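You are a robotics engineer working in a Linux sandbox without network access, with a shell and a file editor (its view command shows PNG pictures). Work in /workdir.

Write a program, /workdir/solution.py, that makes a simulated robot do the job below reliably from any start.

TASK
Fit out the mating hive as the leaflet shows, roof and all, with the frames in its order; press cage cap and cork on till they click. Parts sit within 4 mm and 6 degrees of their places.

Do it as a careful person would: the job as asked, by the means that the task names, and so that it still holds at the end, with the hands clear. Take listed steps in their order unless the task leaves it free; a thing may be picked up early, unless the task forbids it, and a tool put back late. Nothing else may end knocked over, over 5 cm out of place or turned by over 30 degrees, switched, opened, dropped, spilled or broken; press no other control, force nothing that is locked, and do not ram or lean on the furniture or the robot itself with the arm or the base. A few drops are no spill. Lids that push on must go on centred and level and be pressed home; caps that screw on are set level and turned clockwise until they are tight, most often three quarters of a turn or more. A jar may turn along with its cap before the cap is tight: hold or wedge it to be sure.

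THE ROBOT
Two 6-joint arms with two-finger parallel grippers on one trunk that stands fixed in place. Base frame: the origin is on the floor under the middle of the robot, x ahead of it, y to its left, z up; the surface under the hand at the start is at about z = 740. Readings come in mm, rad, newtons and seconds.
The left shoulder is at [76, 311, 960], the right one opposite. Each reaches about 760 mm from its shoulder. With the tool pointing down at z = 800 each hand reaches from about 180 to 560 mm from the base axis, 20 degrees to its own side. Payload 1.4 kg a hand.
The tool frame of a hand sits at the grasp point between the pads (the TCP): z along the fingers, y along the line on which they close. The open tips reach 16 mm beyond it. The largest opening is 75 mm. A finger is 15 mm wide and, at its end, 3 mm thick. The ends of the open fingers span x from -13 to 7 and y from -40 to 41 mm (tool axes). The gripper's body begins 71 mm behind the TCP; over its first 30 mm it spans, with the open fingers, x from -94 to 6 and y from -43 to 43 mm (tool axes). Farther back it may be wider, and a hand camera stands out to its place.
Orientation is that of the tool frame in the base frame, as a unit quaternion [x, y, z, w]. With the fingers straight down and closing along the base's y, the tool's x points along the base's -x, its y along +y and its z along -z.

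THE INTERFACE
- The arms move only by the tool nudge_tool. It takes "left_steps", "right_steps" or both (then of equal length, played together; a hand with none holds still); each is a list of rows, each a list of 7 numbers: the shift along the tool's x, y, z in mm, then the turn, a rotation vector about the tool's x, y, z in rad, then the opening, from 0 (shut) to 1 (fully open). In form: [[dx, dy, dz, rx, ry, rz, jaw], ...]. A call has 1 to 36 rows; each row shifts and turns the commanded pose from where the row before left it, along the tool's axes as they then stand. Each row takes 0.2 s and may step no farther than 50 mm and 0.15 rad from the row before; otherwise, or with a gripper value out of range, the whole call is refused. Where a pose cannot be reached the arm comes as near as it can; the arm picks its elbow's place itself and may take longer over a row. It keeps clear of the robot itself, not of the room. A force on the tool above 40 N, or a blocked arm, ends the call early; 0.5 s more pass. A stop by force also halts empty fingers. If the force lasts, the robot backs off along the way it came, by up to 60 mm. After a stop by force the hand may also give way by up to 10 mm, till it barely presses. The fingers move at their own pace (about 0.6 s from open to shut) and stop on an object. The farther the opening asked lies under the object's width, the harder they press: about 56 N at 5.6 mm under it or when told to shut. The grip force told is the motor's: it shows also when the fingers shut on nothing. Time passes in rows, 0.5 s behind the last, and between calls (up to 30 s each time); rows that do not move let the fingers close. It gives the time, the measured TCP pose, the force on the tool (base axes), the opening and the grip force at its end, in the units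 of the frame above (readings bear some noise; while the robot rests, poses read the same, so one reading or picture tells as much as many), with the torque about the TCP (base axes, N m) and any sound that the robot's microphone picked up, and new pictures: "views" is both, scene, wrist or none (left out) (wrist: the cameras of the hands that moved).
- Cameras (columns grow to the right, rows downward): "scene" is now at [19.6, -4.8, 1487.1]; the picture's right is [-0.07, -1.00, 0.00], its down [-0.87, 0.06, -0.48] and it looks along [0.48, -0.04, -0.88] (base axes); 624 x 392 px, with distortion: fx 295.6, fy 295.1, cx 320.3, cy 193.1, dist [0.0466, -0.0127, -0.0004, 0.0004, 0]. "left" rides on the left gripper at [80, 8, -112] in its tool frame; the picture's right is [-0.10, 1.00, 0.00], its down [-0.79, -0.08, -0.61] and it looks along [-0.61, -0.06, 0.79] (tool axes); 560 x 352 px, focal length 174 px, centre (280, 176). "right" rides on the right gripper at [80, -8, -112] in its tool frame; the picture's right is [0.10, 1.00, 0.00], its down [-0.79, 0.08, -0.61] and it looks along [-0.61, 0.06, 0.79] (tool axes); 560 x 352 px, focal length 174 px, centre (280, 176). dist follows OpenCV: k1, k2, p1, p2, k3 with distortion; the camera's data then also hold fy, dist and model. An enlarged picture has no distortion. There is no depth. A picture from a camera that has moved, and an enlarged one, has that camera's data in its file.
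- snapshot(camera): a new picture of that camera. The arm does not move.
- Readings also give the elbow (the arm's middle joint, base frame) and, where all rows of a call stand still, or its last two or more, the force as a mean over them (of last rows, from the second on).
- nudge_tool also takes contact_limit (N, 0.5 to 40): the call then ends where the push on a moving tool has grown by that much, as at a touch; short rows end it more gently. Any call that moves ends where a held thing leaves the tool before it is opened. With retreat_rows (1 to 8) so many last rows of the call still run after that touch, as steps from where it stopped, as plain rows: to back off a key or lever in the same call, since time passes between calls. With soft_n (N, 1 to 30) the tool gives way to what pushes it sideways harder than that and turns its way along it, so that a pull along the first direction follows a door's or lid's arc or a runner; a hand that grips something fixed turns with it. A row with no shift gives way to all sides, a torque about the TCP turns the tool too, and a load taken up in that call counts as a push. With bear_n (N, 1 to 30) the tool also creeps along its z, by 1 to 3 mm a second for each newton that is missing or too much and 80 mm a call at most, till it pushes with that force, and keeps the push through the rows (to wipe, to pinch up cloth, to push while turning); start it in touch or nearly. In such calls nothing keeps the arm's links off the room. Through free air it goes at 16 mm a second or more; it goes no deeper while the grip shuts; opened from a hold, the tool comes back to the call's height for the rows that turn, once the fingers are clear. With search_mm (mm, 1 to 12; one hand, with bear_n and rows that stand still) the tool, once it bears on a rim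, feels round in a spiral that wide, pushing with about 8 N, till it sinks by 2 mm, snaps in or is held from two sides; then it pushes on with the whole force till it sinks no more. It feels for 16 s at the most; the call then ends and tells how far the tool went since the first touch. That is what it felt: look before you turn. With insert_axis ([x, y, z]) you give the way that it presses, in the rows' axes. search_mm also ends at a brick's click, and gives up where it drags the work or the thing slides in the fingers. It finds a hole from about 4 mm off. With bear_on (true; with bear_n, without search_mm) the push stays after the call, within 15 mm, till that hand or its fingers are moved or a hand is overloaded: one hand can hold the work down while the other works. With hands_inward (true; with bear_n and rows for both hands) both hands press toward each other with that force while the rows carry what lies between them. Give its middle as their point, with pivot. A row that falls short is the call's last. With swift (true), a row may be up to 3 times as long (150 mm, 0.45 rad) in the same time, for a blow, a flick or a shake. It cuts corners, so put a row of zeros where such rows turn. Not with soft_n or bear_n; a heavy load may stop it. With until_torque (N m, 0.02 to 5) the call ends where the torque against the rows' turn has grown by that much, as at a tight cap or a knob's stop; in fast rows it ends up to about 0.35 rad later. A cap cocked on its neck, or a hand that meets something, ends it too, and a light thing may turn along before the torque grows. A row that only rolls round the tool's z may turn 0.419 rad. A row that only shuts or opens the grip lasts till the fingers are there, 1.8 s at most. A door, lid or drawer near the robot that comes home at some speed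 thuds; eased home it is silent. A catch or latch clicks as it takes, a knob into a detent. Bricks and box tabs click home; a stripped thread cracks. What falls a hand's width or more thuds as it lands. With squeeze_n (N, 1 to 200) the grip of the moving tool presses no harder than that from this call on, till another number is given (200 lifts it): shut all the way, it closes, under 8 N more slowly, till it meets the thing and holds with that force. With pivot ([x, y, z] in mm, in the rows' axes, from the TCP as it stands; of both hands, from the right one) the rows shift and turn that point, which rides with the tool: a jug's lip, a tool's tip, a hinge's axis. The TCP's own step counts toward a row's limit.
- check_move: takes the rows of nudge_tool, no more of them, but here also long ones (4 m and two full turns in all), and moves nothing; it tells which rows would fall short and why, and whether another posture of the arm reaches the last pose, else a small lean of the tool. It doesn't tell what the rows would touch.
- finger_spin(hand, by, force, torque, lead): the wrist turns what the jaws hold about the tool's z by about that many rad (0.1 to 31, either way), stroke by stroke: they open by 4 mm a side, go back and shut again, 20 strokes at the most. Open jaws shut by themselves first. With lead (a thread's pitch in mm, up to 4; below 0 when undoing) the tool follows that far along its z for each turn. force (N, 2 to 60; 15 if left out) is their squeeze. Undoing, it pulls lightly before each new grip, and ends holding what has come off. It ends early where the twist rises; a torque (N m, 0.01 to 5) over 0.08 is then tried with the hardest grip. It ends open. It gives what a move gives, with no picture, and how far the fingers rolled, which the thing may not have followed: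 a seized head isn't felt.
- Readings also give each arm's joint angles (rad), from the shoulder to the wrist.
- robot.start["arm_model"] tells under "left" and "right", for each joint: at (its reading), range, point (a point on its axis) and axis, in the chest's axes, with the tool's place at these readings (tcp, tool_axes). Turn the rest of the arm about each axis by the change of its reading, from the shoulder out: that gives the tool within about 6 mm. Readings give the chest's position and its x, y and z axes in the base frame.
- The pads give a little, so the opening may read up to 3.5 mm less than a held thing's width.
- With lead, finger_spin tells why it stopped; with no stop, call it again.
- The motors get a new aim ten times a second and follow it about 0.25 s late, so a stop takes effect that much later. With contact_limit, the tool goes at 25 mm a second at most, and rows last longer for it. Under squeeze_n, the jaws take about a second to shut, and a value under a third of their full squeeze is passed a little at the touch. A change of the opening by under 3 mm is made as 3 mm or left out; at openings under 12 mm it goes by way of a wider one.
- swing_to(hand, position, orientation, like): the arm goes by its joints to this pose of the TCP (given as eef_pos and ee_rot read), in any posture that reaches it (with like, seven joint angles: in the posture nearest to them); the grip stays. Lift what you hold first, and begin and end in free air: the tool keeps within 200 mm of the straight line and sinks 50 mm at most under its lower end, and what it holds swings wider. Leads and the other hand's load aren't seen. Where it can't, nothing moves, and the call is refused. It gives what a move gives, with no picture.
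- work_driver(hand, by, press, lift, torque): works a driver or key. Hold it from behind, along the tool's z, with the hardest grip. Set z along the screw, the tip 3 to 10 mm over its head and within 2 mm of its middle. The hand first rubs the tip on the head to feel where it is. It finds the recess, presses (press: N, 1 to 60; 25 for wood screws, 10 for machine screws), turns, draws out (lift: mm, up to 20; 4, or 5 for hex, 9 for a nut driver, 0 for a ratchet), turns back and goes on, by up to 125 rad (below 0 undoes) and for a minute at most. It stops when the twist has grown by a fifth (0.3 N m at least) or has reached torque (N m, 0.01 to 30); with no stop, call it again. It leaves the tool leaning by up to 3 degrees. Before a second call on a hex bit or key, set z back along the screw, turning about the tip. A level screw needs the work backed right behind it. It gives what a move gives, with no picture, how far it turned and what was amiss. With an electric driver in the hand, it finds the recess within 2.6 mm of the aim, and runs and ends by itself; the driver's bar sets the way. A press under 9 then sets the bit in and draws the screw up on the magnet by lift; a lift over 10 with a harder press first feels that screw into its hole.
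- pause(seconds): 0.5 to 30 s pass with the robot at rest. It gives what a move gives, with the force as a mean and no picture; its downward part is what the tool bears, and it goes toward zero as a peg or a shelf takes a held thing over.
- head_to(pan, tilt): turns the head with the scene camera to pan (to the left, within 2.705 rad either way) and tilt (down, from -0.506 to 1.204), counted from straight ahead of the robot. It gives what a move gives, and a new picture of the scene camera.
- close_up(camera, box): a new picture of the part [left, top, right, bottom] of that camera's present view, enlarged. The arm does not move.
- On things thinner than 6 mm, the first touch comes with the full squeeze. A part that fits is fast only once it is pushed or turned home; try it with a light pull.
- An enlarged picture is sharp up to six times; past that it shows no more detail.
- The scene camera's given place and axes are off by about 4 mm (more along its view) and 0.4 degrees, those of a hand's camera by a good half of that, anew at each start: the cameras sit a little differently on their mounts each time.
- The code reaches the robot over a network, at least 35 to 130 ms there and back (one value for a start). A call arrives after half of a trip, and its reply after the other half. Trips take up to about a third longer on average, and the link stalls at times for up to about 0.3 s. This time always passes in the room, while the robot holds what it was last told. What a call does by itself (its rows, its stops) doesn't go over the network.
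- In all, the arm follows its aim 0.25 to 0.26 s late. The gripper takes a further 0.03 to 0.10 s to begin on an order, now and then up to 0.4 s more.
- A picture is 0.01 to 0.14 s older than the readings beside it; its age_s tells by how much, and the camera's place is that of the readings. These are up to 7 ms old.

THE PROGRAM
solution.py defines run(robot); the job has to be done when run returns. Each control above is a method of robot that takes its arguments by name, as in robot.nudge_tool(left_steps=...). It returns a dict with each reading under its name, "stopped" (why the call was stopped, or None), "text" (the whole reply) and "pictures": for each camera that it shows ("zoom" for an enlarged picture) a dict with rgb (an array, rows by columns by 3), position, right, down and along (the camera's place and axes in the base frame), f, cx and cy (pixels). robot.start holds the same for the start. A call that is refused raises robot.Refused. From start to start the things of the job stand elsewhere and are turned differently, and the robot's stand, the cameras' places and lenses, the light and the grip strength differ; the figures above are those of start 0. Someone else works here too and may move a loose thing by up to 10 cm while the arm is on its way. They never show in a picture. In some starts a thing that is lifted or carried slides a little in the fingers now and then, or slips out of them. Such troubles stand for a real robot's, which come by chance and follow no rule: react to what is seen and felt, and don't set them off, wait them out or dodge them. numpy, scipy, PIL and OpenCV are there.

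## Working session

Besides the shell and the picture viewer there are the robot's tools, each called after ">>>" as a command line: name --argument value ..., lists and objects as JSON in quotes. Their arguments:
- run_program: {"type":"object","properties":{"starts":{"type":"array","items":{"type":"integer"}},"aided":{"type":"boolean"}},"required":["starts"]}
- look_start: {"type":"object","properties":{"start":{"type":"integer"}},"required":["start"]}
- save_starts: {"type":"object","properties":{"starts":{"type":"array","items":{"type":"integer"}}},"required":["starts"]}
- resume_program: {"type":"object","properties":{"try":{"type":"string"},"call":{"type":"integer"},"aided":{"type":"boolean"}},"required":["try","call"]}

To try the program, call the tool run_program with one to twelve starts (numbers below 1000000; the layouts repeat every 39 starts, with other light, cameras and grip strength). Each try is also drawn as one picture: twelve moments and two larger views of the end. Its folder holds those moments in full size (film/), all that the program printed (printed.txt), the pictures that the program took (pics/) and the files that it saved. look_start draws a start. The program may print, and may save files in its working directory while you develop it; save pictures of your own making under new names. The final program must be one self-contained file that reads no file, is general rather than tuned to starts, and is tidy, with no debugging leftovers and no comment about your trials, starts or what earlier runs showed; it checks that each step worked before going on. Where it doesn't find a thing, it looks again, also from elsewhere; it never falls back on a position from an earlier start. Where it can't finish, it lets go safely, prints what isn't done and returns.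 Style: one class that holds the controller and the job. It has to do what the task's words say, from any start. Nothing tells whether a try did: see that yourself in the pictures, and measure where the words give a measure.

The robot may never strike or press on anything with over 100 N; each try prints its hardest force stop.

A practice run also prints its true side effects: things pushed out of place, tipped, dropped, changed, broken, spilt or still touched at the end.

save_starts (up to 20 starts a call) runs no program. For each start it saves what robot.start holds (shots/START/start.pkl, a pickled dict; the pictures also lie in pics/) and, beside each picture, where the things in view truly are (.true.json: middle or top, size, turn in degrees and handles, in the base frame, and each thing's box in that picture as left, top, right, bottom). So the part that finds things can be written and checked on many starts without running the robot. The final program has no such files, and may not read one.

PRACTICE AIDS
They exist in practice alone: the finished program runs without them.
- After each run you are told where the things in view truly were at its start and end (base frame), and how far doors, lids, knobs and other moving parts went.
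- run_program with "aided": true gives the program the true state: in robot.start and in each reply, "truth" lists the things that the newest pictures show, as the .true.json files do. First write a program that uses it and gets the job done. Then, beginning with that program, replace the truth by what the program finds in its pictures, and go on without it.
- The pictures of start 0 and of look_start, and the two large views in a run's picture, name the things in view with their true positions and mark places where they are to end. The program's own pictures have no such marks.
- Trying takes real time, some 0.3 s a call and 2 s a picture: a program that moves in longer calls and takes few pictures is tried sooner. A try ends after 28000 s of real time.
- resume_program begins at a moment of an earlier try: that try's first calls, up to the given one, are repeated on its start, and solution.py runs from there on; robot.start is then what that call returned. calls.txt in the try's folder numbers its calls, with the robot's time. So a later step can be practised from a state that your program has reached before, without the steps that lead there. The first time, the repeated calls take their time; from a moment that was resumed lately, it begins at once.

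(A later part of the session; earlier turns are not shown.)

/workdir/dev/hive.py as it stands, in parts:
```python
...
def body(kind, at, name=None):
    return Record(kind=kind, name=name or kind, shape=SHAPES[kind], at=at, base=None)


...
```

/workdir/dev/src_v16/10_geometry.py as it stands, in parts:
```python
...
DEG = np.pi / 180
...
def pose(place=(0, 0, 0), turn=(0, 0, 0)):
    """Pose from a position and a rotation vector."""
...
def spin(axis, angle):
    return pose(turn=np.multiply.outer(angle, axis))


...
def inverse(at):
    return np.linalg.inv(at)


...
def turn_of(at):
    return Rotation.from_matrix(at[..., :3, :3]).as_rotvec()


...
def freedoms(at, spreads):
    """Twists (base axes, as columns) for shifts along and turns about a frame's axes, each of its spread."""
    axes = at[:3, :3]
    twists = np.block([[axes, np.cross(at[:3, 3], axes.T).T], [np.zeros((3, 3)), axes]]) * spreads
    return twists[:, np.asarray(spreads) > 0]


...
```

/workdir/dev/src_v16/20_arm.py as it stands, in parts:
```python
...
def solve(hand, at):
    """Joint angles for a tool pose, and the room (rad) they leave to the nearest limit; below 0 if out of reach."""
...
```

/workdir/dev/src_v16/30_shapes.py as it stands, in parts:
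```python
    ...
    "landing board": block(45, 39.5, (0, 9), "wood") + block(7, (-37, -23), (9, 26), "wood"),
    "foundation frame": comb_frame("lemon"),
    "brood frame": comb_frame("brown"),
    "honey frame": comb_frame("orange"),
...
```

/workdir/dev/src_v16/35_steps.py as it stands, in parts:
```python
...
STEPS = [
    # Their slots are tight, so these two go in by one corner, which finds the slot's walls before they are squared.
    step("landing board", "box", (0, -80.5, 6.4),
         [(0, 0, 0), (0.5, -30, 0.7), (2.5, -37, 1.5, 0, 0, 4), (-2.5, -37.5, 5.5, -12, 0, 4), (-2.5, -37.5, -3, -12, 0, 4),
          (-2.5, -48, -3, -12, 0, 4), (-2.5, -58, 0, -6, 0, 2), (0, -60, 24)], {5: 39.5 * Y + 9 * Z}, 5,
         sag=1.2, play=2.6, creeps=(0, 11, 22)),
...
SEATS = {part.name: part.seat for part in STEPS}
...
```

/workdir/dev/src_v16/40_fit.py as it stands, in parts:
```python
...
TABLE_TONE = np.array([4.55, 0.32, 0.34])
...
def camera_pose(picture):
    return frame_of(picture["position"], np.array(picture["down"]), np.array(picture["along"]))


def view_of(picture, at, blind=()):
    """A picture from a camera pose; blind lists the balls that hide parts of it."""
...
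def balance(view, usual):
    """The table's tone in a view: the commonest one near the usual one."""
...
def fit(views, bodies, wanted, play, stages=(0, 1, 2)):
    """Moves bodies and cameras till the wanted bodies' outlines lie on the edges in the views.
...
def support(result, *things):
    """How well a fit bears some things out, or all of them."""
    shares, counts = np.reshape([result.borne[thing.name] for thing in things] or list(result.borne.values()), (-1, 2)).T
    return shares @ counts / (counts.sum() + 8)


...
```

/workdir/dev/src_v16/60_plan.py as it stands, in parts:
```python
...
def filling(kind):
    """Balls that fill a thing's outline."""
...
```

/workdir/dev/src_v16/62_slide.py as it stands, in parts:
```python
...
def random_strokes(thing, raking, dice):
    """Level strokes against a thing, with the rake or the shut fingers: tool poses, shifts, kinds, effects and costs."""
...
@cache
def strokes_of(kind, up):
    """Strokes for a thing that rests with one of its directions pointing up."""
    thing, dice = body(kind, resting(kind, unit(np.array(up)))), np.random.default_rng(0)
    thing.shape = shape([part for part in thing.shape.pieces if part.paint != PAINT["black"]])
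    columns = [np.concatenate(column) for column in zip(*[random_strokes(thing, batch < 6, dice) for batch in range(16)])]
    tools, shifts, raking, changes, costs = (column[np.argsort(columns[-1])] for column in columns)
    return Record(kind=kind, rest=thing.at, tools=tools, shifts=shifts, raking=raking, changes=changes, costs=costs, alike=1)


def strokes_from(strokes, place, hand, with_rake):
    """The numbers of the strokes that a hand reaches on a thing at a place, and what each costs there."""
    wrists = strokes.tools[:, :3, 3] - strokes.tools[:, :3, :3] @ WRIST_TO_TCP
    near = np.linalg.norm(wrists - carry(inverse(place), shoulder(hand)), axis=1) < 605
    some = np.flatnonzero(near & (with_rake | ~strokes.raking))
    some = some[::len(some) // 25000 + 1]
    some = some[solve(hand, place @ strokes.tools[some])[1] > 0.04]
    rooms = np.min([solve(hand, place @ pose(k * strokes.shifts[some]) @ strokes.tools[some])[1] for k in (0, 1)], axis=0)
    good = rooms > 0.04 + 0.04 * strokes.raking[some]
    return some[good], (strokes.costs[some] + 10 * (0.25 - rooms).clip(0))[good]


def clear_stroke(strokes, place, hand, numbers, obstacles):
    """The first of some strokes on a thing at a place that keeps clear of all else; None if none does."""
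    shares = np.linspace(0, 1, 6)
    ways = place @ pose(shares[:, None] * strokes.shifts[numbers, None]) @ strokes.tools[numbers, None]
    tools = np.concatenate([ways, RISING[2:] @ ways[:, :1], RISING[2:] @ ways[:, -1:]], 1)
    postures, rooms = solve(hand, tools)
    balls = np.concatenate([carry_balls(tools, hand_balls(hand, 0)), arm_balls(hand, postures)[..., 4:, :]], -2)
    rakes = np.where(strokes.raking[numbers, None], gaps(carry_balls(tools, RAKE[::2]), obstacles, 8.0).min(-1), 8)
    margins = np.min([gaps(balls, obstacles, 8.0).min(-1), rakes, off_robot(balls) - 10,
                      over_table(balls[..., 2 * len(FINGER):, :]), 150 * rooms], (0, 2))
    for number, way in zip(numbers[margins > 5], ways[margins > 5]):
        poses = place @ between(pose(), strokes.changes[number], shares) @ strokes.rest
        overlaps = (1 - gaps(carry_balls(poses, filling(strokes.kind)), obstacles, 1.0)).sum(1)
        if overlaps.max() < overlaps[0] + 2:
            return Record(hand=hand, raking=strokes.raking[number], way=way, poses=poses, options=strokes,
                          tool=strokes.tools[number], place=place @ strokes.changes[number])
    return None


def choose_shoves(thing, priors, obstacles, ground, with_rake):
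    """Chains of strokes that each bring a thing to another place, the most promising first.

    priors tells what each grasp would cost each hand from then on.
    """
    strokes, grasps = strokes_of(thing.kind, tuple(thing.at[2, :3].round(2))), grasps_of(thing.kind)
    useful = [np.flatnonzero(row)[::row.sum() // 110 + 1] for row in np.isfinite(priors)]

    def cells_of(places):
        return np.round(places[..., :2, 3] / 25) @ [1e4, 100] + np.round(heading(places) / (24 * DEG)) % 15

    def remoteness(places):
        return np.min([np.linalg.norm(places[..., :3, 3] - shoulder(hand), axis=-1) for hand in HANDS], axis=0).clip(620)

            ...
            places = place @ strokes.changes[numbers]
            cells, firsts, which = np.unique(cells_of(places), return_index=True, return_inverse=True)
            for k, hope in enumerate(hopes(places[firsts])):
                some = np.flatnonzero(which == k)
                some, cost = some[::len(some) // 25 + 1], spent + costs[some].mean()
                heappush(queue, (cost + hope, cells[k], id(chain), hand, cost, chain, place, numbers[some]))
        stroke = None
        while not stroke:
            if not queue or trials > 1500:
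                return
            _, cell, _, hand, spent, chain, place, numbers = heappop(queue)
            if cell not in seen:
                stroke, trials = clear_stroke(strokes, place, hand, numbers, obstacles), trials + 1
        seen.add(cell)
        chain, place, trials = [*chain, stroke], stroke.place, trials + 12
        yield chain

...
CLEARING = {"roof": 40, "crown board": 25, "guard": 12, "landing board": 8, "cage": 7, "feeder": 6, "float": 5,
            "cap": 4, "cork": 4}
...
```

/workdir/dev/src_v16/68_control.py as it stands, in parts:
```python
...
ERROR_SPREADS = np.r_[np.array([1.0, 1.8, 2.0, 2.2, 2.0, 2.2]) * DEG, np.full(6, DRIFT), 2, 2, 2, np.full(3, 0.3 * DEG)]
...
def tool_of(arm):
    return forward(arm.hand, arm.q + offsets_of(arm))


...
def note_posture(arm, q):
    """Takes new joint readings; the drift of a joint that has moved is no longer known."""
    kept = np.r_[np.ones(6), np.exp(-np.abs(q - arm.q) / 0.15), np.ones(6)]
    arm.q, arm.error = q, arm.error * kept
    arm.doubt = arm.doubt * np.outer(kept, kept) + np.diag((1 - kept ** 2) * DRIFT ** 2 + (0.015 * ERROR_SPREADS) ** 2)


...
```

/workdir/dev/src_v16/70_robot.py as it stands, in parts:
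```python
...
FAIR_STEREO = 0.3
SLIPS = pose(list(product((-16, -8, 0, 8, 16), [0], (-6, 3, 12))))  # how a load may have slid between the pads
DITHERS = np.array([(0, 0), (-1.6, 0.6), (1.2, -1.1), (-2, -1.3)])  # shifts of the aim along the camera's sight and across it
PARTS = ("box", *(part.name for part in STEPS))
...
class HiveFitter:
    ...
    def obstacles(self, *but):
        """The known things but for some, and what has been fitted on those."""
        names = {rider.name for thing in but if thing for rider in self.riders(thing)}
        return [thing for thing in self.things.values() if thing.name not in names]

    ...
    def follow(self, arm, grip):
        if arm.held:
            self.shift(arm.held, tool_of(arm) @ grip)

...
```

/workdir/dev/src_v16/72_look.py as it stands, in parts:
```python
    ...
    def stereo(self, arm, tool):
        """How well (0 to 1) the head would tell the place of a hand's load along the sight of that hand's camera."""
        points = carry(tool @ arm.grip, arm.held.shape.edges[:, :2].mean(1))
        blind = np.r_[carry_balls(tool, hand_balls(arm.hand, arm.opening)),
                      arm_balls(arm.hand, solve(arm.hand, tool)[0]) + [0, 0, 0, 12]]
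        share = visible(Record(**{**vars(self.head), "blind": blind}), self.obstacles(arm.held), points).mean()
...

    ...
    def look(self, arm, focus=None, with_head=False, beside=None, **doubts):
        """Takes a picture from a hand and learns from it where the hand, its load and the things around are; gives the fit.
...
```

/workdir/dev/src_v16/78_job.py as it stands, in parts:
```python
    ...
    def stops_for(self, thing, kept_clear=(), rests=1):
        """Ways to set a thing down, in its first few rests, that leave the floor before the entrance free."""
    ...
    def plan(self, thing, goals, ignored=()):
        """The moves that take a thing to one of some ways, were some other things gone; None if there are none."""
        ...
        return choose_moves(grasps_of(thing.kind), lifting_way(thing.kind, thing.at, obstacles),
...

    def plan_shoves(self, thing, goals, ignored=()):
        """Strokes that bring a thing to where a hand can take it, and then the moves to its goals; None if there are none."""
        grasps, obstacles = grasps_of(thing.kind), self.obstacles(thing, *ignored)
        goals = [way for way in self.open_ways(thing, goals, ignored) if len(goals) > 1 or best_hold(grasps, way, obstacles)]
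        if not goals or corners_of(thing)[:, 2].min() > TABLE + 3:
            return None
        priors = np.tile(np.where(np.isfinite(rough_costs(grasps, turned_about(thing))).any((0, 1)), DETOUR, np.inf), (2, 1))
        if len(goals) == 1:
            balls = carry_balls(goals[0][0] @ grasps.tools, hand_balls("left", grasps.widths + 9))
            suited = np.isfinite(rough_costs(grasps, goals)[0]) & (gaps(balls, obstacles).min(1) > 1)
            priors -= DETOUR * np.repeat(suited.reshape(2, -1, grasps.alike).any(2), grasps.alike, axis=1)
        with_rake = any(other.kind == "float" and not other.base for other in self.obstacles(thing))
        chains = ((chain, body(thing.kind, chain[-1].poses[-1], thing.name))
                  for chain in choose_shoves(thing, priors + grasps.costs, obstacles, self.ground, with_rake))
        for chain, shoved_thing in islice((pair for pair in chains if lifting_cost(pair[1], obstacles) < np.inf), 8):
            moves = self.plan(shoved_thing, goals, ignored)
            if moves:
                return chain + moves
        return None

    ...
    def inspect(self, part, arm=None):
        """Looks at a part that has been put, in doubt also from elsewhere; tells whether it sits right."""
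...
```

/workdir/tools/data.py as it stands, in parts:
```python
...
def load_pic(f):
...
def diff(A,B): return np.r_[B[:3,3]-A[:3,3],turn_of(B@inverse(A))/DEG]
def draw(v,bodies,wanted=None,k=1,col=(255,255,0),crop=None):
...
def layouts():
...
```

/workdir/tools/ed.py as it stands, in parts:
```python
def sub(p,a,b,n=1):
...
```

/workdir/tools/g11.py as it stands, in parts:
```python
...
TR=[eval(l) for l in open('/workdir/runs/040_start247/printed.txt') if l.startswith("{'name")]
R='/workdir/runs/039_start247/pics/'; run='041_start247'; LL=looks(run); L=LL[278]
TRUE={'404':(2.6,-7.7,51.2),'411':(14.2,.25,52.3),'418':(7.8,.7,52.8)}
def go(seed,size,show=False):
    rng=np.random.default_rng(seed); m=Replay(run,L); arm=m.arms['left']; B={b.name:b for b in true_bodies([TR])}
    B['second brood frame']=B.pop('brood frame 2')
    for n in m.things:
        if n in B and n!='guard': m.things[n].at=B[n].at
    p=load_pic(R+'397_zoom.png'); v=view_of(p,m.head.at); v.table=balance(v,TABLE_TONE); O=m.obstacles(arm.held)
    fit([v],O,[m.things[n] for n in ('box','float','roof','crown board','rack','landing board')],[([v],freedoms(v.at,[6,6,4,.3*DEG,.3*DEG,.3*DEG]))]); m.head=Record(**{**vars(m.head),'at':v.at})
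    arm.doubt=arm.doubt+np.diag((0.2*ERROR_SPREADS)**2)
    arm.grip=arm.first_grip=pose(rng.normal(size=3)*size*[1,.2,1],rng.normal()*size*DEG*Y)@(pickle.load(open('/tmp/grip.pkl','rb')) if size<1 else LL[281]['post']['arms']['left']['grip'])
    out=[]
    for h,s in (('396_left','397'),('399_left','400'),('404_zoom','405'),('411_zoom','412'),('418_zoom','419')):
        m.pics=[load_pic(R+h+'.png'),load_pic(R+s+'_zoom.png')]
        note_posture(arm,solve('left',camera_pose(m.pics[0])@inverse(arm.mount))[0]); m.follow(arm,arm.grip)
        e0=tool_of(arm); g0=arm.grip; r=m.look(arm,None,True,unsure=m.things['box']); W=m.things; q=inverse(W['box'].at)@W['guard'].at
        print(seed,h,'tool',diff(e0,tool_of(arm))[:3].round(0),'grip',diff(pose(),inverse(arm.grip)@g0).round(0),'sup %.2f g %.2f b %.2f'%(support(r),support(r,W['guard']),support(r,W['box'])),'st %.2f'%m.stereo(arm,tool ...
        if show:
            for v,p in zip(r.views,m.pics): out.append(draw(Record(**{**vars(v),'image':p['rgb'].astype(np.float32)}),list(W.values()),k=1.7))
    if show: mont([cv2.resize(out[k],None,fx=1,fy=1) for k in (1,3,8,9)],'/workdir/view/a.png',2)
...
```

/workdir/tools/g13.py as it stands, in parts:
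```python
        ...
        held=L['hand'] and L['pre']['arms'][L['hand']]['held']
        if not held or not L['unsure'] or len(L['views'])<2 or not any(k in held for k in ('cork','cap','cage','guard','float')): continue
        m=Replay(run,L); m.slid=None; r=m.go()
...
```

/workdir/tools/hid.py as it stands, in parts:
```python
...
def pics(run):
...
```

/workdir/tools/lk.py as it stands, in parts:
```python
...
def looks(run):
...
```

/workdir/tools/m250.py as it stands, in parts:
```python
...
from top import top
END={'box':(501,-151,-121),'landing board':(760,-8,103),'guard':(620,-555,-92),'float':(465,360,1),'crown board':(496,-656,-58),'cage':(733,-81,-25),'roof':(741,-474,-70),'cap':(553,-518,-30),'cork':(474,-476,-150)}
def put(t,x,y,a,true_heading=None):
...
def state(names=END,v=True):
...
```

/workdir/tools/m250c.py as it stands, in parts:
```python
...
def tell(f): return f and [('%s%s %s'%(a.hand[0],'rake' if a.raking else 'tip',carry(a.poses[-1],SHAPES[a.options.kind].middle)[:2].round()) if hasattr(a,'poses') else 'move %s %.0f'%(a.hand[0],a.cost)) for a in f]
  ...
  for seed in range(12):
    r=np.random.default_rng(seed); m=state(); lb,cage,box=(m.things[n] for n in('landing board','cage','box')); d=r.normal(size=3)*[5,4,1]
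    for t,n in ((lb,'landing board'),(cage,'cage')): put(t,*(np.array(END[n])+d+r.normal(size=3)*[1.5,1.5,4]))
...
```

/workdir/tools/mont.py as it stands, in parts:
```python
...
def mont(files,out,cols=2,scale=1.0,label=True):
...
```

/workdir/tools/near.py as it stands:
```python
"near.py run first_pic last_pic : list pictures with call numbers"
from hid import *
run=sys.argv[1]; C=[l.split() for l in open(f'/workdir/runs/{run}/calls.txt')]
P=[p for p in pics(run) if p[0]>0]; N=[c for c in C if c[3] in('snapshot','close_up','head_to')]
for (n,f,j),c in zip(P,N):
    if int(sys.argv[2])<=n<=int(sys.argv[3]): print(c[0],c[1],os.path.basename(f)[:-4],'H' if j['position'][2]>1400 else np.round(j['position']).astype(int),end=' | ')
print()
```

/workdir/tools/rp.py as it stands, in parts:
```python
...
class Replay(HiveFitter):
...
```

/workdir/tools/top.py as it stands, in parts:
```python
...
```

```bash
cd /workdir/tools && export OMP_NUM_THREADS=1 && cat > m250d.py <<'EOF'
from m250c import *
import inspect
def patch(fn,a,b):
    src=inspect.getsource(getattr(hive,fn)); assert a in src,(fn,a); exec(src.replace(a,b),vars(hive))
V=sys.argv[1]
if 'B' in V: patch('strokes_of','batch < 6, dice) for batch in range(16)','batch < 24, dice) for batch in range(40)')
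if 'C' in V: patch('clear_stroke','filling(strokes.kind)), obstacles, 1.0)','filling(strokes.kind)), [o for o in obstacles if o.base or CLEARING.get(o.kind,99)>20], 1.0)')
if 'D' in V: patch('strokes_from','0.04 + 0.04 * strokes.raking[some]','0.04')
if 'E' in V: patch('choose_shoves','trials > 1500','trials > 6000')
m=state(); lb,cage,box=(m.things[n] for n in('landing board','cage','box')); ok=0
for seed in range(12):
    r=np.random.default_rng(seed); d=r.normal(size=3)*[5,4,1]
    for t,n in ((lb,'landing board'),(cage,'cage')): put(t,*(np.array(END[n])+d+r.normal(size=3)*[1.5,1.5,4]))
    t=time.time(); goals=[box.at@STEPS[0].way]; stops=m.stops_for(cage)
    a,b=m.plan_shoves(lb,goals,[box]),m.plan(cage,stops,[box]) or m.plan_shoves(cage,stops,[box]); ok+=bool(a or b)
    print(V,seed,'LB',tell(a),'CAGE',tell(b),'%.0fs'%(time.time()-t),flush=True)
print(V,'ok',ok)
EOF
(for v in B C D; do timeout 280 python3 m250d.py $v; done) 2>&1 | cut -c1-200
```

```text
B 0 LB None CAGE None 123s
B 1 LB ['rrake [766.  -4.]', 'rrake [774. -31.]', 'rrake [761. -10.]', 'lrake [736.  10.]', 'rrake [668. -13.]', 'move r 12'] CAGE ['rtip [745. -87.]', 'move r 18'] 3s
B 2 LB ['rrake [701.  53.]', 'rrake [657. -38.]', 'move r 12'] CAGE ['rtip [744. -92.]', 'move r 18'] 1s
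B 3 LB ['rrake [761. -23.]', 'rrake [712.  43.]', 'rrake [657. -43.]', 'move r 15'] CAGE ['rtip [ 753. -104.]', 'move r 18'] 1s
B 4 LB ['rrake [713.  40.]', 'rrake [650. -39.]', 'lrake [665. -82.]', 'move r 13'] CAGE ['move r 21'] 3s
B 5 LB ['rrake [660. -44.]', 'move r 14', 'move r 3'] CAGE ['move r 20'] 2s
B 6 LB None CAGE ['rtip [750. -82.]', 'move r 19'] 4s
B 7 LB ['rrake [695. -22.]', 'rrake [583. -36.]', 'move r 7', 'move r 3'] CAGE None 2s
B 8 LB ['rrake [643. -35.]', 'move r 10', 'move r 3'] CAGE ['move r 19'] 2s
B 9 LB ['rrake [658. -31.]', 'move r 16', 'move r 3'] CAGE ['move r 26'] 2s
B 10 LB ['rrake [706.  44.]', 'rrake [655. -42.]', 'move r 11', 'move r 3'] CAGE ['rtip [740. -93.]', 'move r 18'] 3s
B 11 LB ['rrake [770.  -4.]', 'rrake [773. -29.]', 'rrake [762.  -4.]', 'rrake [747.  15.]', 'rrake [680. -35.]', 'move r 13'] CAGE ['rtip [746. -85.]', 'move r 18'] 4s
B ok 11
C 0 LB ['lrake [ 732. -108.]', 'rrake [ 645. -131.]', 'move r 10', 'move r 3'] CAGE None 49s
C 1 LB ['lrake [ 731. -102.]', 'rrake [ 628. -105.]', 'move r 10', 'move r 3'] CAGE None 2s
C 2 LB ['lrake [ 733. -107.]', 'rrake [ 637. -129.]', 'move r 10', 'move r 3'] CAGE ['rtip [738. -85.]', 'move r 18'] 2s
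C 3 LB ['rrake [777. -94.]', 'rrake [ 737. -120.]', 'rrake [ 656. -134.]', 'move r 12'] CAGE None 1s
C 4 LB ['lrake [735. -91.]', 'rrake [ 654. -110.]', 'move r 11', 'move r 3'] CAGE ['move r 21'] 2s
C 5 LB ['rrake [660. -44.]', 'move r 14', 'move r 3'] CAGE ['move r 20'] 1s
C 6 LB ['lrake [738. -98.]', 'rrake [ 651. -123.]', 'move r 10', 'move r 3'] CAGE None 2s
C 7 LB ['rrake [660. -32.]', 'move r 17', 'move r 3'] CAGE ['rtip [738. -81.]', 'move r 18'] 2s
C 8 LB ['rrake [643. -35.]', 'move r 10', 'move r 3'] CAGE ['move r 19'] 1s
C 9 LB ['rrake [658. -31.]', 'move r 16', 'move r 3'] CAGE ['move r 26'] 1s
C 10 LB ['rrake [658. -43.]', 'move r 13', 'move r 3'] CAGE ['rtip [733. -86.]', 'move r 18'] 2s
C 11 LB ['rrake [662. -33.]', 'rrake [611. -69.]', 'move r 12'] CAGE None 1s
C ok 12
D 0 LB ['lrake [754.  -9.]', 'rrake [734. -10.]', 'rrake [629. -11.]', 'move r 11', 'move r 3'] CAGE None 49s
D 1 LB None CAGE None 3s
D 2 LB ['rrake [761.  -8.]', 'rrake [768. -30.]', 'rrake [735. -10.]', 'rrake [677. -33.]', 'move r 12'] CAGE ['rtip [738. -85.]', 'move r 18'] 2s
D 3 LB None CAGE None 3s
D 4 LB None CAGE ['move r 21'] 3s
D 5 LB ['rrake [660. -44.]', 'move r 14', 'move r 3'] CAGE ['move r 20'] 2s
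D 6 LB None CAGE None 2s
D 7 LB ['rrake [695. -22.]', 'rrake [631. -84.]', 'move r 12'] CAGE ['rtip [738. -81.]', 'move r 18'] 1s
D 8 LB ['rrake [643. -35.]', 'move r 10', 'move r 3'] CAGE ['move r 19'] 2s
D 9 LB ['rrake [658. -31.]', 'move r 16', 'move r 3'] CAGE ['move r 26'] 1s
D 10 LB ['rrake [648. -33.]', 'move r 11', 'move r 3'] CAGE ['rtip [733. -86.]', 'move r 18'] 2s
D 11 LB None CAGE None 3s
D ok 8
```

```bash
cd /workdir/tools && python3 near.py 043_start261 395 497; python3 near.py 043_start257 560 630
```

```text
362 700.1 395_zoom [ 411   95 1024] | 363 700.2 396_zoom H | 370 709.4 403_zoom [414  96 939] | 371 709.6 404_zoom H | 376 714.5 409_zoom [413  96 936] | 377 714.7 410_zoom H | 387 726.0 421_zoom [385 115 956] | 388 726.1 422_zoom H | 390 730.0 424_left [252 283 934] | 393 733.3 427_zoom [269 285 915] | 403 750.5 437_left [ 396   69 1030] | 404 750.6 438_zoom H | 408 755.4 443_zoom [ 394   66 1024] | 409 755.5 444_zoom H | 423 774.0 458_zoom [ 391   67 1019] | 424 774.1 459_zoom H | 434 790.5 469_zoom [ 395   65 1026] | 435 790.6 470_zoom H | 440 797.6 476_zoom [ 396   64 1021] | 441 797.8 477_zoom H | 444 802.8 480_zoom [ 395   64 1025] | 445 802.9 481_zoom H | 456 820.8 492_zoom [ 391   68 1023] | 457 820.9 493_zoom H | 459 824.8 495_zoom [ 391   68 1022] | 460 824.9 496_zoom H | 
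523 784.9 560_zoom H | 530 794.0 567_zoom [410 164 978] | 531 794.0 568_zoom H | 534 796.8 571_zoom [408 164 978] | 535 796.9 572_zoom H | 544 805.5 581_zoom [409 164 980] | 545 805.5 582_zoom H | 550 810.3 588_zoom [408 170 972] | 551 810.4 589_zoom H | 559 818.0 597_zoom [410 168 977] | 560 818.0 598_zoom H | 566 823.6 604_zoom [410 166 974] | 567 823.6 605_zoom H | 571 827.3 609_zoom [410 165 973] | 572 827.3 610_zoom H | 582 836.8 620_zoom [407 168 971] | 583 836.9 621_zoom H | 589 842.5 627_zoom [410 171 972] | 590 842.6 628_zoom H | 
```

```bash
cd /workdir/tools && python3 - <<'EOF'
from hid import *
R='/workdir/runs/043_start'
mont([R+'261/pics/'+n+'.png' for n in '427_zoom 437_left 438_zoom 444_zoom 459_zoom 477_zoom'.split()]+[R+'257/pics/'+n+'.png' for n in '568_zoom 628_zoom'.split()],'../view/a.png',2)
EOF
sed -n '393,425p' ../runs/043_start261/calls.txt | tr '\n' ';'
```

```text
393 733.3 s close_up;394 735.1 s nudge_tool;395 736.1 s nudge_tool;396 737.2 s nudge_tool;397 738.9 s nudge_tool;398 740.5 s nudge_tool;399 741.5 s nudge_tool;400 742.7 s nudge_tool;401 745.8 s nudge_tool;402 750.3 s nudge_tool;403 750.5 s snapshot;404 750.6 s close_up;405 752.6 s nudge_tool;406 754.2 s nudge_tool;407 755.2 s nudge_tool;408 755.4 s close_up;409 755.5 s close_up;410 757.3 s nudge_tool;411 758.3 s nudge_tool;412 759.4 s nudge_tool;413 760.4 s nudge_tool;414 761.4 s nudge_tool;415 764.8 s nudge_tool;416 765.6 s swing_to;417 768.3 s nudge_tool;418 769.3 s nudge_tool;419 770.4 s nudge_tool;420 771.6 s nudge_tool;421 772.6 s nudge_tool;422 773.8 s nudge_tool;423 774.0 s close_up;424 774.1 s close_up;425 777.9 s nudge_tool;
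```

View /workdir/view/a.png

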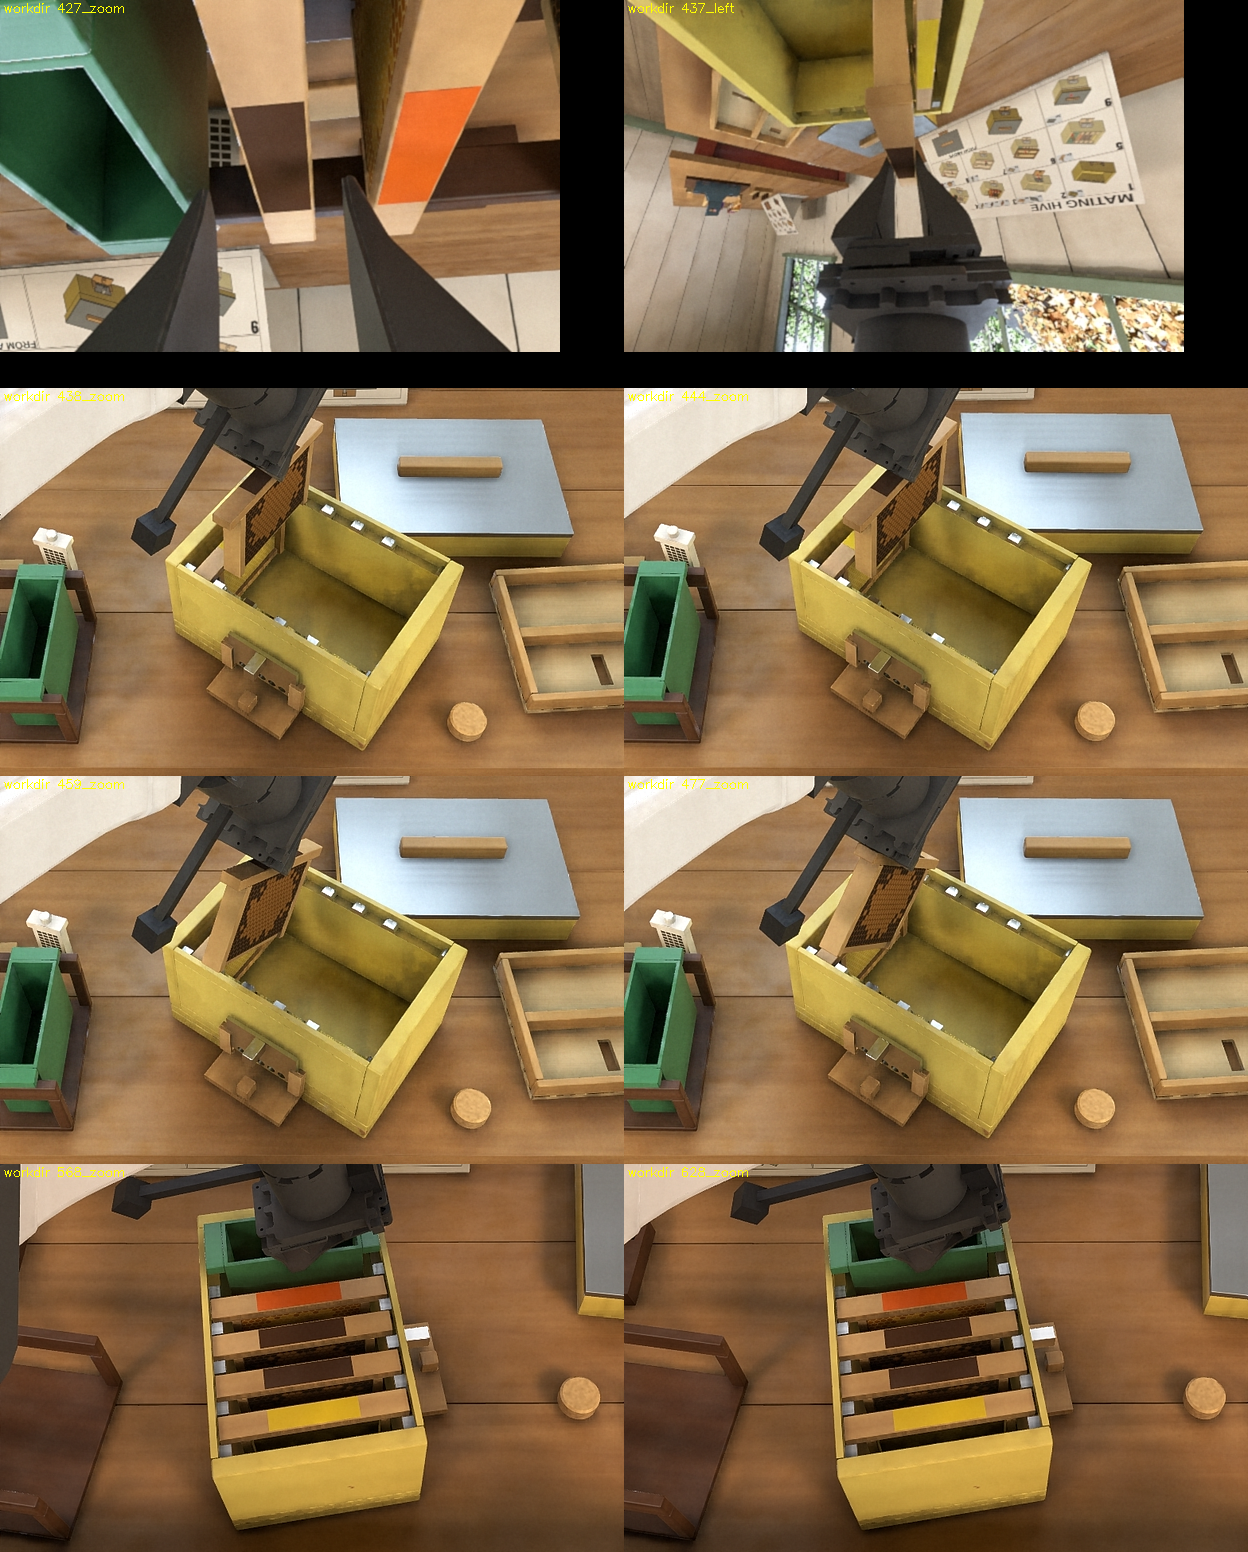

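```bash
cd /workdir/tools && export OMP_NUM_THREADS=1 && cat > g14.py <<'EOF'
from rp import *
from m250 import put
R='/workdir/runs/043_start261/pics/'; run='041_start247'; L=looks(run)[278]
def go(slips,show=False):
    hive.SLIPS=slips
    m=Replay(run,L); arm=m.arms['left']; m.things=W=layouts()[27]; put(W['box'],467,-53,-125)
    for n in ('landing board','guard','foundation frame'): W[n].at,W[n].base=W['box'].at@SEATS[n],'box'
    for n in ('cork','cap','cage','float','crown board','roof'): del W[n]
    p=load_pic(R+'438_zoom.png'); v=view_of(p,camera_pose(p)); v.table=balance(v,TABLE_TONE); fr=arm.held=W['brood frame']; O=m.obstacles(fr)
    for _ in range(2): r=fit([v],O,[W[n] for n in ('box','landing board','rack','feeder')],[([v],freedoms(v.at,[6,6,4,.3*DEG,.3*DEG,.3*DEG]))])
    print('head',support(r)); m.head=Record(**{**vars(m.head),'at':v.at,'table':v.table,'f':295,'cx':312,'cy':196})
    arm.doubt=np.diag(ERROR_SPREADS**2); arm.calibrated=False; out=[]
    for k,(h,s) in enumerate((('437_left','438'),('437_left','438'),('443_zoom','444'),('458_zoom','459'),('469_zoom','470'),('476_zoom','477'),('492_zoom','493'),('495_zoom','496'))):
        m.pics=[load_pic(R+h+'.png'),load_pic(R+s+'_zoom.png')]
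        note_posture(arm,solve('left',camera_pose(m.pics[0])@inverse(arm.mount))[0]); arm.opening=18
        if k<2:
            arm.held=None; m.things.pop('brood frame'); m.look(arm,None,False); m.things['brood frame']=arm.held=fr
            at=W['box'].at@STEPS[3].way[-1]; t=inverse(at)@tool_of(arm); t[0,3]=0
            if k==0: arm.grip=arm.first_grip=inverse(t)
        m.follow(arm,arm.grip); g0=arm.grip; t=time.time(); r=m.look(arm,None,True,unsure=W['box']); q=inverse(W['box'].at@SEATS['brood frame'])@fr.at
        print(h,'grip',diff(pose(),inverse(arm.grip)@g0).round(0),'sup %.2f fr %.2f b %.2f'%(support(r),support(r,fr),support(r,W['box'])),'st %.2f'%m.stereo(arm,tool_of(arm)),q[:3,3].round(1),(turn_of(q)/DEG).round(0),'%.1fs'%(time.time()-t),flush=True)
        for v,p in zip(r.views,m.pics): out.append(draw(Record(**{**vars(v),'image':p['rgb'].astype(np.float32)}),list(W.values()),k=1))
    if show: mont([out[k] for k in (4,5,6,7,10,11,14,15)],'/workdir/view/a.png',2)
S0=hive.SLIPS
go(S0); print(); go(np.r_[S0,spin(Y,np.array([-45,-30,-15,15,30,45])*DEG)],True)
EOF
timeout 560 python3 g14.py 2>&1 | tail -30
```

```text
head 0.5616701325112293
437_left grip [-3.  2.  8.  1.  0. -1.] sup 0.56 fr 0.54 b 0.59 st 0.55 [ -6.6  -3.  108. ] [-1. -0.  1.] 0.4s
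437_left grip [-0. -0. -0. -0. -0.  0.] sup 0.56 fr 0.53 b 0.60 st 0.55 [ -6.7  -3.  107.9] [-2. -0.  1.] 0.4s
443_zoom grip [-0. -1. -0. -1.  0.  0.] sup 0.56 fr 0.55 b 0.58 st 0.54 [  0.2   0.8 105. ] [ 1. -0. -0.] 0.4s
458_zoom grip [-0.  0. -0. -0. -0. -0.] sup 0.46 fr 0.21 b 0.57 st 0.54 [  1.8  -2.4 100.4] [ 0. -0. -0.] 1.8s
469_zoom grip [-0.  0. -0. -0. -0. -0.] sup 0.46 fr 0.20 b 0.56 st 0.53 [ -1.6   2.4 108.9] [0. 0. 0.] 1.8s
476_zoom grip [-0.  0. -0. -0. -0. -0.] sup 0.46 fr 0.20 b 0.57 st 0.52 [-1.8  0.6 99.3] [-1.  1. -0.] 1.9s
492_zoom grip [-0.  0. -0. -0. -0. -0.] sup 0.46 fr 0.18 b 0.58 st 0.53 [ -0.3  -4.  104.1] [ 0.  0. -0.] 2.0s
495_zoom grip [-0.  0. -0. -0. -0. -0.] sup 0.45 fr 0.17 b 0.55 st 0.52 [ -2.1  -2.1 105.2] [0. 1. 0.] 1.9s

head 0.5616701325112293
437_left grip [-3.  2.  8.  1.  0. -1.] sup 0.56 fr 0.54 b 0.59 st 0.55 [ -6.6  -3.  108. ] [-1. -0.  1.] 0.4s
437_left grip [-0. -0. -0. -0. -0.  0.] sup 0.56 fr 0.53 b 0.60 st 0.55 [ -6.7  -3.  107.9] [-2. -0.  1.] 0.3s
443_zoom grip [-0. -1. -0. -1.  0.  0.] sup 0.56 fr 0.55 b 0.58 st 0.54 [  0.2   0.8 105. ] [ 1. -0. -0.] 0.3s
458_zoom grip [ 0. 48. 11. 30. -0.  0.] sup 0.55 fr 0.56 b 0.58 st 0.58 [  1.6 -49.2 114.8] [-30.   0.  -0.] 2.2s
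469_zoom grip [-1. 23.  2. 14.  0.  0.] sup 0.55 fr 0.55 b 0.57 st 0.57 [ -0.4 -62.  137.7] [-44.   1.   0.] 0.3s
476_zoom grip [ 0. -1. -0. -0. -0. -0.] sup 0.55 fr 0.55 b 0.58 st 0.56 [ -0.8 -62.5 129.2] [-45.   1.   0.] 0.4s
492_zoom grip [-0.  0.  0.  0.  0.  0.] sup 0.55 fr 0.57 b 0.59 st 0.57 [  0.6 -67.8 133.3] [-44.   1.   0.] 0.4s
495_zoom grip [ 0.  0.  0.  0. -0.  0.] sup 0.56 fr 0.59 b 0.58 st 0.56 [ -0.9 -66.  134.1] [-44.   1.   0.] 0.4s
```

```bash
cd /workdir && python3 - <<'EOF'
import sys; sys.path[:0]=['/workdir/tools','/workdir']
from ed import *
sub('70_robot.py','''SLIPS = pose(list(product((-16, -8, 0, 8, 16), [0], (-6, 3, 12))))  # how a load may have slid between the pads
''','''SLIPS = np.r_[pose(list(product((-16, -8, 0, 8, 16), [0], (-6, 3, 12)))),  # how a load may have slid between the pads
              spin(Y, np.array([-45, -30, -15, 15, 30, 45]) * DEG)]
''')
sub('62_slide.py','''def strokes_of(kind, up):
    """Strokes for a thing that rests with one of its directions pointing up."""''','''def strokes_of(kind, up, rounds):
    """Strokes for a thing that rests with one of its directions pointing up; more rounds give a wider choice."""''')
sub('62_slide.py','''    columns = [np.concatenate(column) for column in zip(*[random_strokes(thing, batch < 6, dice) for batch in range(16)])]
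''','''    batches = [random_strokes(thing, batch % 16 < 6, dice) for batch in range(16 * rounds)]
    columns = [np.concatenate(column) for column in zip(*batches)]
''')
sub('62_slide.py','def choose_shoves(thing, priors, obstacles, ground, with_rake):','def choose_shoves(thing, priors, obstacles, ground, with_rake, rounds):')
sub('62_slide.py','tuple(thing.at[2, :3].round(2))), grasps_of','tuple(thing.at[2, :3].round(2)), rounds), grasps_of')
sub('78_job.py','''        chains = ((chain, body(thing.kind, chain[-1].poses[-1], thing.name))
                  for chain in choose_shoves(thing, priors + grasps.costs, obstacles, self.ground, with_rake))''',
'''        rounds = 5 if self.doubted else 1
        chains = ((chain, body(thing.kind, chain[-1].poses[-1], thing.name))
                  for chain in choose_shoves(thing, priors + grasps.costs, obstacles, self.ground, with_rake, rounds))''')
sub('78_job.py','''"""Strokes that bring a thing to where a hand can take it, and then the moves to its goals; None if there are none."""''',
'''"""Strokes that bring a thing to where a hand can take it, and then the moves to its goals; None if there are none.

        Once a part has proved hard to get, a wider choice of strokes is gone through.
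        """''')
EOF
python3 build.py; awk 'length>130' dev/hive.py; cd tools; export OMP_NUM_THREADS=1; cat > m250e.py <<'EOF'
from m250c import *
import resource
m=state(); m.doubted.add('x'); lb,cage,box=(m.things[n] for n in('landing board','cage','box')); ok=0
for seed in range(16):
    r=np.random.default_rng(seed); d=r.normal(size=3)*[5,4,1]
    for t,n in ((lb,'landing board'),(cage,'cage')): put(t,*(np.array(END[n])+d+r.normal(size=3)*[1.5,1.5,4]))
    t=time.time(); goals=[box.at@STEPS[0].way]; stops=m.stops_for(cage)
    a,b=m.plan_shoves(lb,goals,[box]),m.plan(cage,stops,[box]) or m.plan_shoves(cage,stops,[box]); ok+=bool(a or b)
    print(seed,'LB',tell(a),'CAGE',tell(b),'%.0fs'%(time.time()-t),flush=True)
print('ok',ok,'MB',resource.getrusage(0).ru_maxrss/1024,[ (k,len(strokes_of(k,(0,0,1),5).costs)) for k in('landing board','cage')])
EOF
timeout 570 python3 m250e.py | cut -c1-200
```

```text
0 LB ['rrake [714. -22.]', 'rrake [608. -63.]', 'move r 7', 'move r 3'] CAGE ['rtip [741. -85.]', 'move r 18'] 238s
1 LB ['rrake [713. -16.]', 'rrake [608. -43.]', 'move r 10', 'move r 3'] CAGE ['rtip [739. -81.]', 'move r 18'] 2s
2 LB ['rrake [711. -22.]', 'rrake [599. -42.]', 'move r 8', 'move r 3'] CAGE ['rtip [739. -86.]', 'move r 18'] 2s
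3 LB ['rrake [760. -22.]', 'rrake [699.  38.]', 'rrake [632.  -1.]', 'move r 18', 'move r 3'] CAGE ['rtip [746. -96.]', 'move r 18'] 5s
4 LB ['rrake [696.  47.]', 'rrake [636. -45.]', 'move r 15', 'move r 3'] CAGE ['move r 21'] 4s
5 LB ['rrake [660. -44.]', 'move r 14', 'move r 3'] CAGE ['move r 20'] 2s
6 LB ['rrake [754.  24.]', 'lrake [711.  -8.]', 'rrake [623. -66.]', 'move r 10', 'move r 3'] CAGE ['rtip [744. -76.]', 'move r 19'] 3s
7 LB ['rrake [703.  57.]', 'rrake [647.   9.]', 'lrake [627. -69.]', 'move r 9'] CAGE ['rtip [738. -82.]', 'move r 18'] 3s
8 LB ['rrake [643. -35.]', 'move r 10', 'move r 3'] CAGE ['move r 19'] 2s
9 LB ['rrake [658. -31.]', 'move r 16', 'move r 3'] CAGE ['move r 26'] 2s
10 LB ['rrake [705.  38.]', 'rrake [649. -32.]', 'move r 14', 'move r 3'] CAGE ['rtip [734. -87.]', 'move r 18'] 3s
11 LB ['rrake [710.  46.]', 'rrake [651.  -3.]', 'lrake [625. -62.]', 'move r 9'] CAGE ['rtip [739. -79.]', 'move r 18'] 2s
12 LB ['rrake [662. -26.]', 'rrake [627. -67.]', 'move r 12'] CAGE ['rtip [738. -83.]', 'move r 18'] 1s
13 LB ['rrake [687. -49.]', 'rrake [ 616. -116.]', 'move r 7', 'move r 3'] CAGE ['rtip [750. -98.]', 'move r 18'] 2s
14 LB ['rrake [706.  33.]', 'rrake [633.  -5.]', 'move r 11', 'move r 3'] CAGE ['rtip [742. -88.]', 'move r 18'] 5s
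15 LB ['rrake [688.  45.]', 'rrake [607. -24.]', 'move r 10', 'move r 3'] CAGE ['move r 23'] 5s
ok 16 MB 845.5625 [('landing board', 124416), ('cage', 6229)]
```

```bash
cd /workdir/tools; export OMP_NUM_THREADS=1; sed -i "s/ or not any(k in held for k in ('cork','cap','cage','guard','float'))//" g13.py; timeout 575 python3 g13.py 038_start23[4-9] 038_start234 038_start235 038_start237 038_start238 038_start241 038_start242 038_start243 038_start244 2>&1 | tail -30
```

```text
Traceback (most recent call last):
  File "/workdir/tools/g13.py", line 9, in <module>
    for n,L in looks(run).items():
               ~~~~~^^^^^
  File "/workdir/tools/lk.py", line 11, in looks
    for L in data(run)['looks']: out[L['n']]=L
             ~~~~^^^^^
  File "/workdir/tools/st.py", line 8, in data
    def data(run): return pickle.load(open(f'/workdir/runs/{run}/data.pkl','rb'))
                                      ~~~~^^^^^^^^^^^^^^^^^^^^^^^^^^^^^^^^^^^^^^
FileNotFoundError: [Errno 2] No such file or directory: '/workdir/runs/038_start23[4-9]/data.pkl'
```

```bash
cd /workdir/tools; export OMP_NUM_THREADS=1; timeout 575 python3 g13.py 038_start234 038_start235 038_start237 038_start238 038_start239 038_start241 038_start242 038_start243 038_start244 038_start245 2>&1 | tail -30; grep -n "snapshot" ../runs/043_start250/calls.txt | wc -l; ls ../runs/043_start250/pics | grep scene.png; python3 near.py 043_start250 0 2000 | tr '|' '\n' | grep scene; sed -n '80,140p' ../dev/hooks.py | cut -c1-240; cat ../dev/full.py
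```

```text
038_start234 total 46 low 2 last t None
038_start235 2481 cap shown 0.45 -> 0.54 t 0.5 [-2.1 -1.2 -2.2  2.3 -5.3  0. ] err now [ 0.7 -0.4  0.4] before [ 1.3 -6.7 -1.7]
038_start235 total 116 low 7 last t 0.0005319118499755859
038_start237 total 155 low 12 last t None
038_start238 total 204 low 17 last t 0.0005307197570800781
038_start239 total 256 low 18 last t 0.0006685256958007812
038_start241 512 honey frame shown 0.21 -> 0.57 t 1.3 [  1.5 -45.3  11.1 -29.8  -0.5   0.3] err now [ 0.7 -0.6  1. ] before [ 17.3 -16.5  -5.4]
038_start241 519 honey frame shown 0.21 -> 0.57 t 1.3 [  1.2 -45.2  10.5 -29.5  -0.4   0.2] err now [ 0.4 -0.6  0.3] before [ 12.4 -10.   -3.6]
038_start241 526 honey frame shown 0.19 -> 0.56 t 1.3 [  1.5 -45.3  10.7 -29.5  -0.5   0.3] err now [0.  0.2 0.3] before [ 16.3 -15.   -5.4]
038_start241 544 honey frame shown 0.20 -> 0.60 t 1.3 [  1.6 -62.6  23.6 -43.6  -0.5   0.3] err now [ 0.5 -0.5 -0.2] before [ 23.2 -21.2 -13.6]
038_start241 551 honey frame shown 0.17 -> 0.62 t 1.2 [  1.3 -62.   24.3 -43.6  -0.4   0.1] err now [ 1.  -0.1  0.2] before [ 22.6 -20.6 -13.3]
038_start241 558 honey frame shown 0.20 -> 0.62 t 1.3 [  1.3 -61.9  24.3 -43.6  -0.5   0.1] err now [ 0.5 -0.3 -0.3] before [ 21.6 -22.3 -12.6]
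038_start241 574 honey frame shown 0.17 -> 0.63 t 1.3 [  1.4 -62.6  23.8 -43.7  -0.4   0.2] err now [ 1.4 -0.7  0.2] before [ 23.4 -21.9 -12. ]
038_start241 579 honey frame shown 0.20 -> 0.61 t 1.3 [  1.4 -61.7  22.6 -43.3  -0.5   0.2] err now [ 0.4 -0.2 -0.5] before [ 21.2 -19.8 -14.7]
038_start241 total 315 low 26 last t 0.0005269050598144531
038_start242 total 348 low 28 last t 0.0005478858947753906
038_start243 total 393 low 32 last t None
038_start244 total 421 low 32 last t 0.0006010532379150391
038_start245 1293 cage shown 0.31 -> 0.52 t 1.0 [ 1.6  3.  -6.7  0.9 -0.1 -0.8] err now [-0.4 -0.5  1. ] before [-0.4  7.1 -4.1]
038_start245 1390 cork shown 0.44 -> 0.51 t 0.7 [ 1.5  1.7 -3.7 10.7 -0.8  0. ] err now [-0.7 -1.3  1.1] before [-0.4 -1.3  1.1]
038_start245 total 448 low 34 last t 0.0005297660827636719
88
000_scene.png
004_scene.png
707_scene.png
722_scene.png
737_scene.png
752_scene.png
767_scene.png
782_scene.png
797_scene.png
3 8.1 004_scene H 
 666 1467.2 707_scene H 
 681 1509.3 722_scene H 
 696 1550.1 737_scene H 
 711 1590.4 752_scene H 
 726 1631.3 767_scene H 
 741 1673.3 782_scene H 
 756 1716.1 797_scene H 
        if first: s.leaf()
        return ok
    def leaf(s):
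        if 'leaflet' in s.things:
            p=s.order('close_up',camera='scene',box=box_around(s.head,corners_of(s.things['leaflet']),2,6))['pictures']['zoom']; cv2.imwrite('leaf.png',p['rgb'][...,::-1])
    def persist(s,action):
        def logged():
            pickle.dump(s.state(),open('state%d.pkl'%s.n,'wb'))
            try: return action()
            except RuntimeError as e: s.say('TROUBLE',e); raise
        return super().persist(logged)
    def close(s):
        pickle.dump(dict(log=s.log,looks=s.looks),open('data.pkl','wb')); pickle.dump(s.alltruth,open('alltruth.pkl','wb')); s.say('real %.0f cpu %.0f'%(time.time()-s.t0,time.process_time()))
def main(robot,job):
    d=Dev(robot)
    try: job(d)
    except Exception: d.say(traceback.format_exc()); print('CRASH',traceback.format_exc()[-300:])
    finally: d.close()
def run(robot): main(robot,lambda d:d.run())
```

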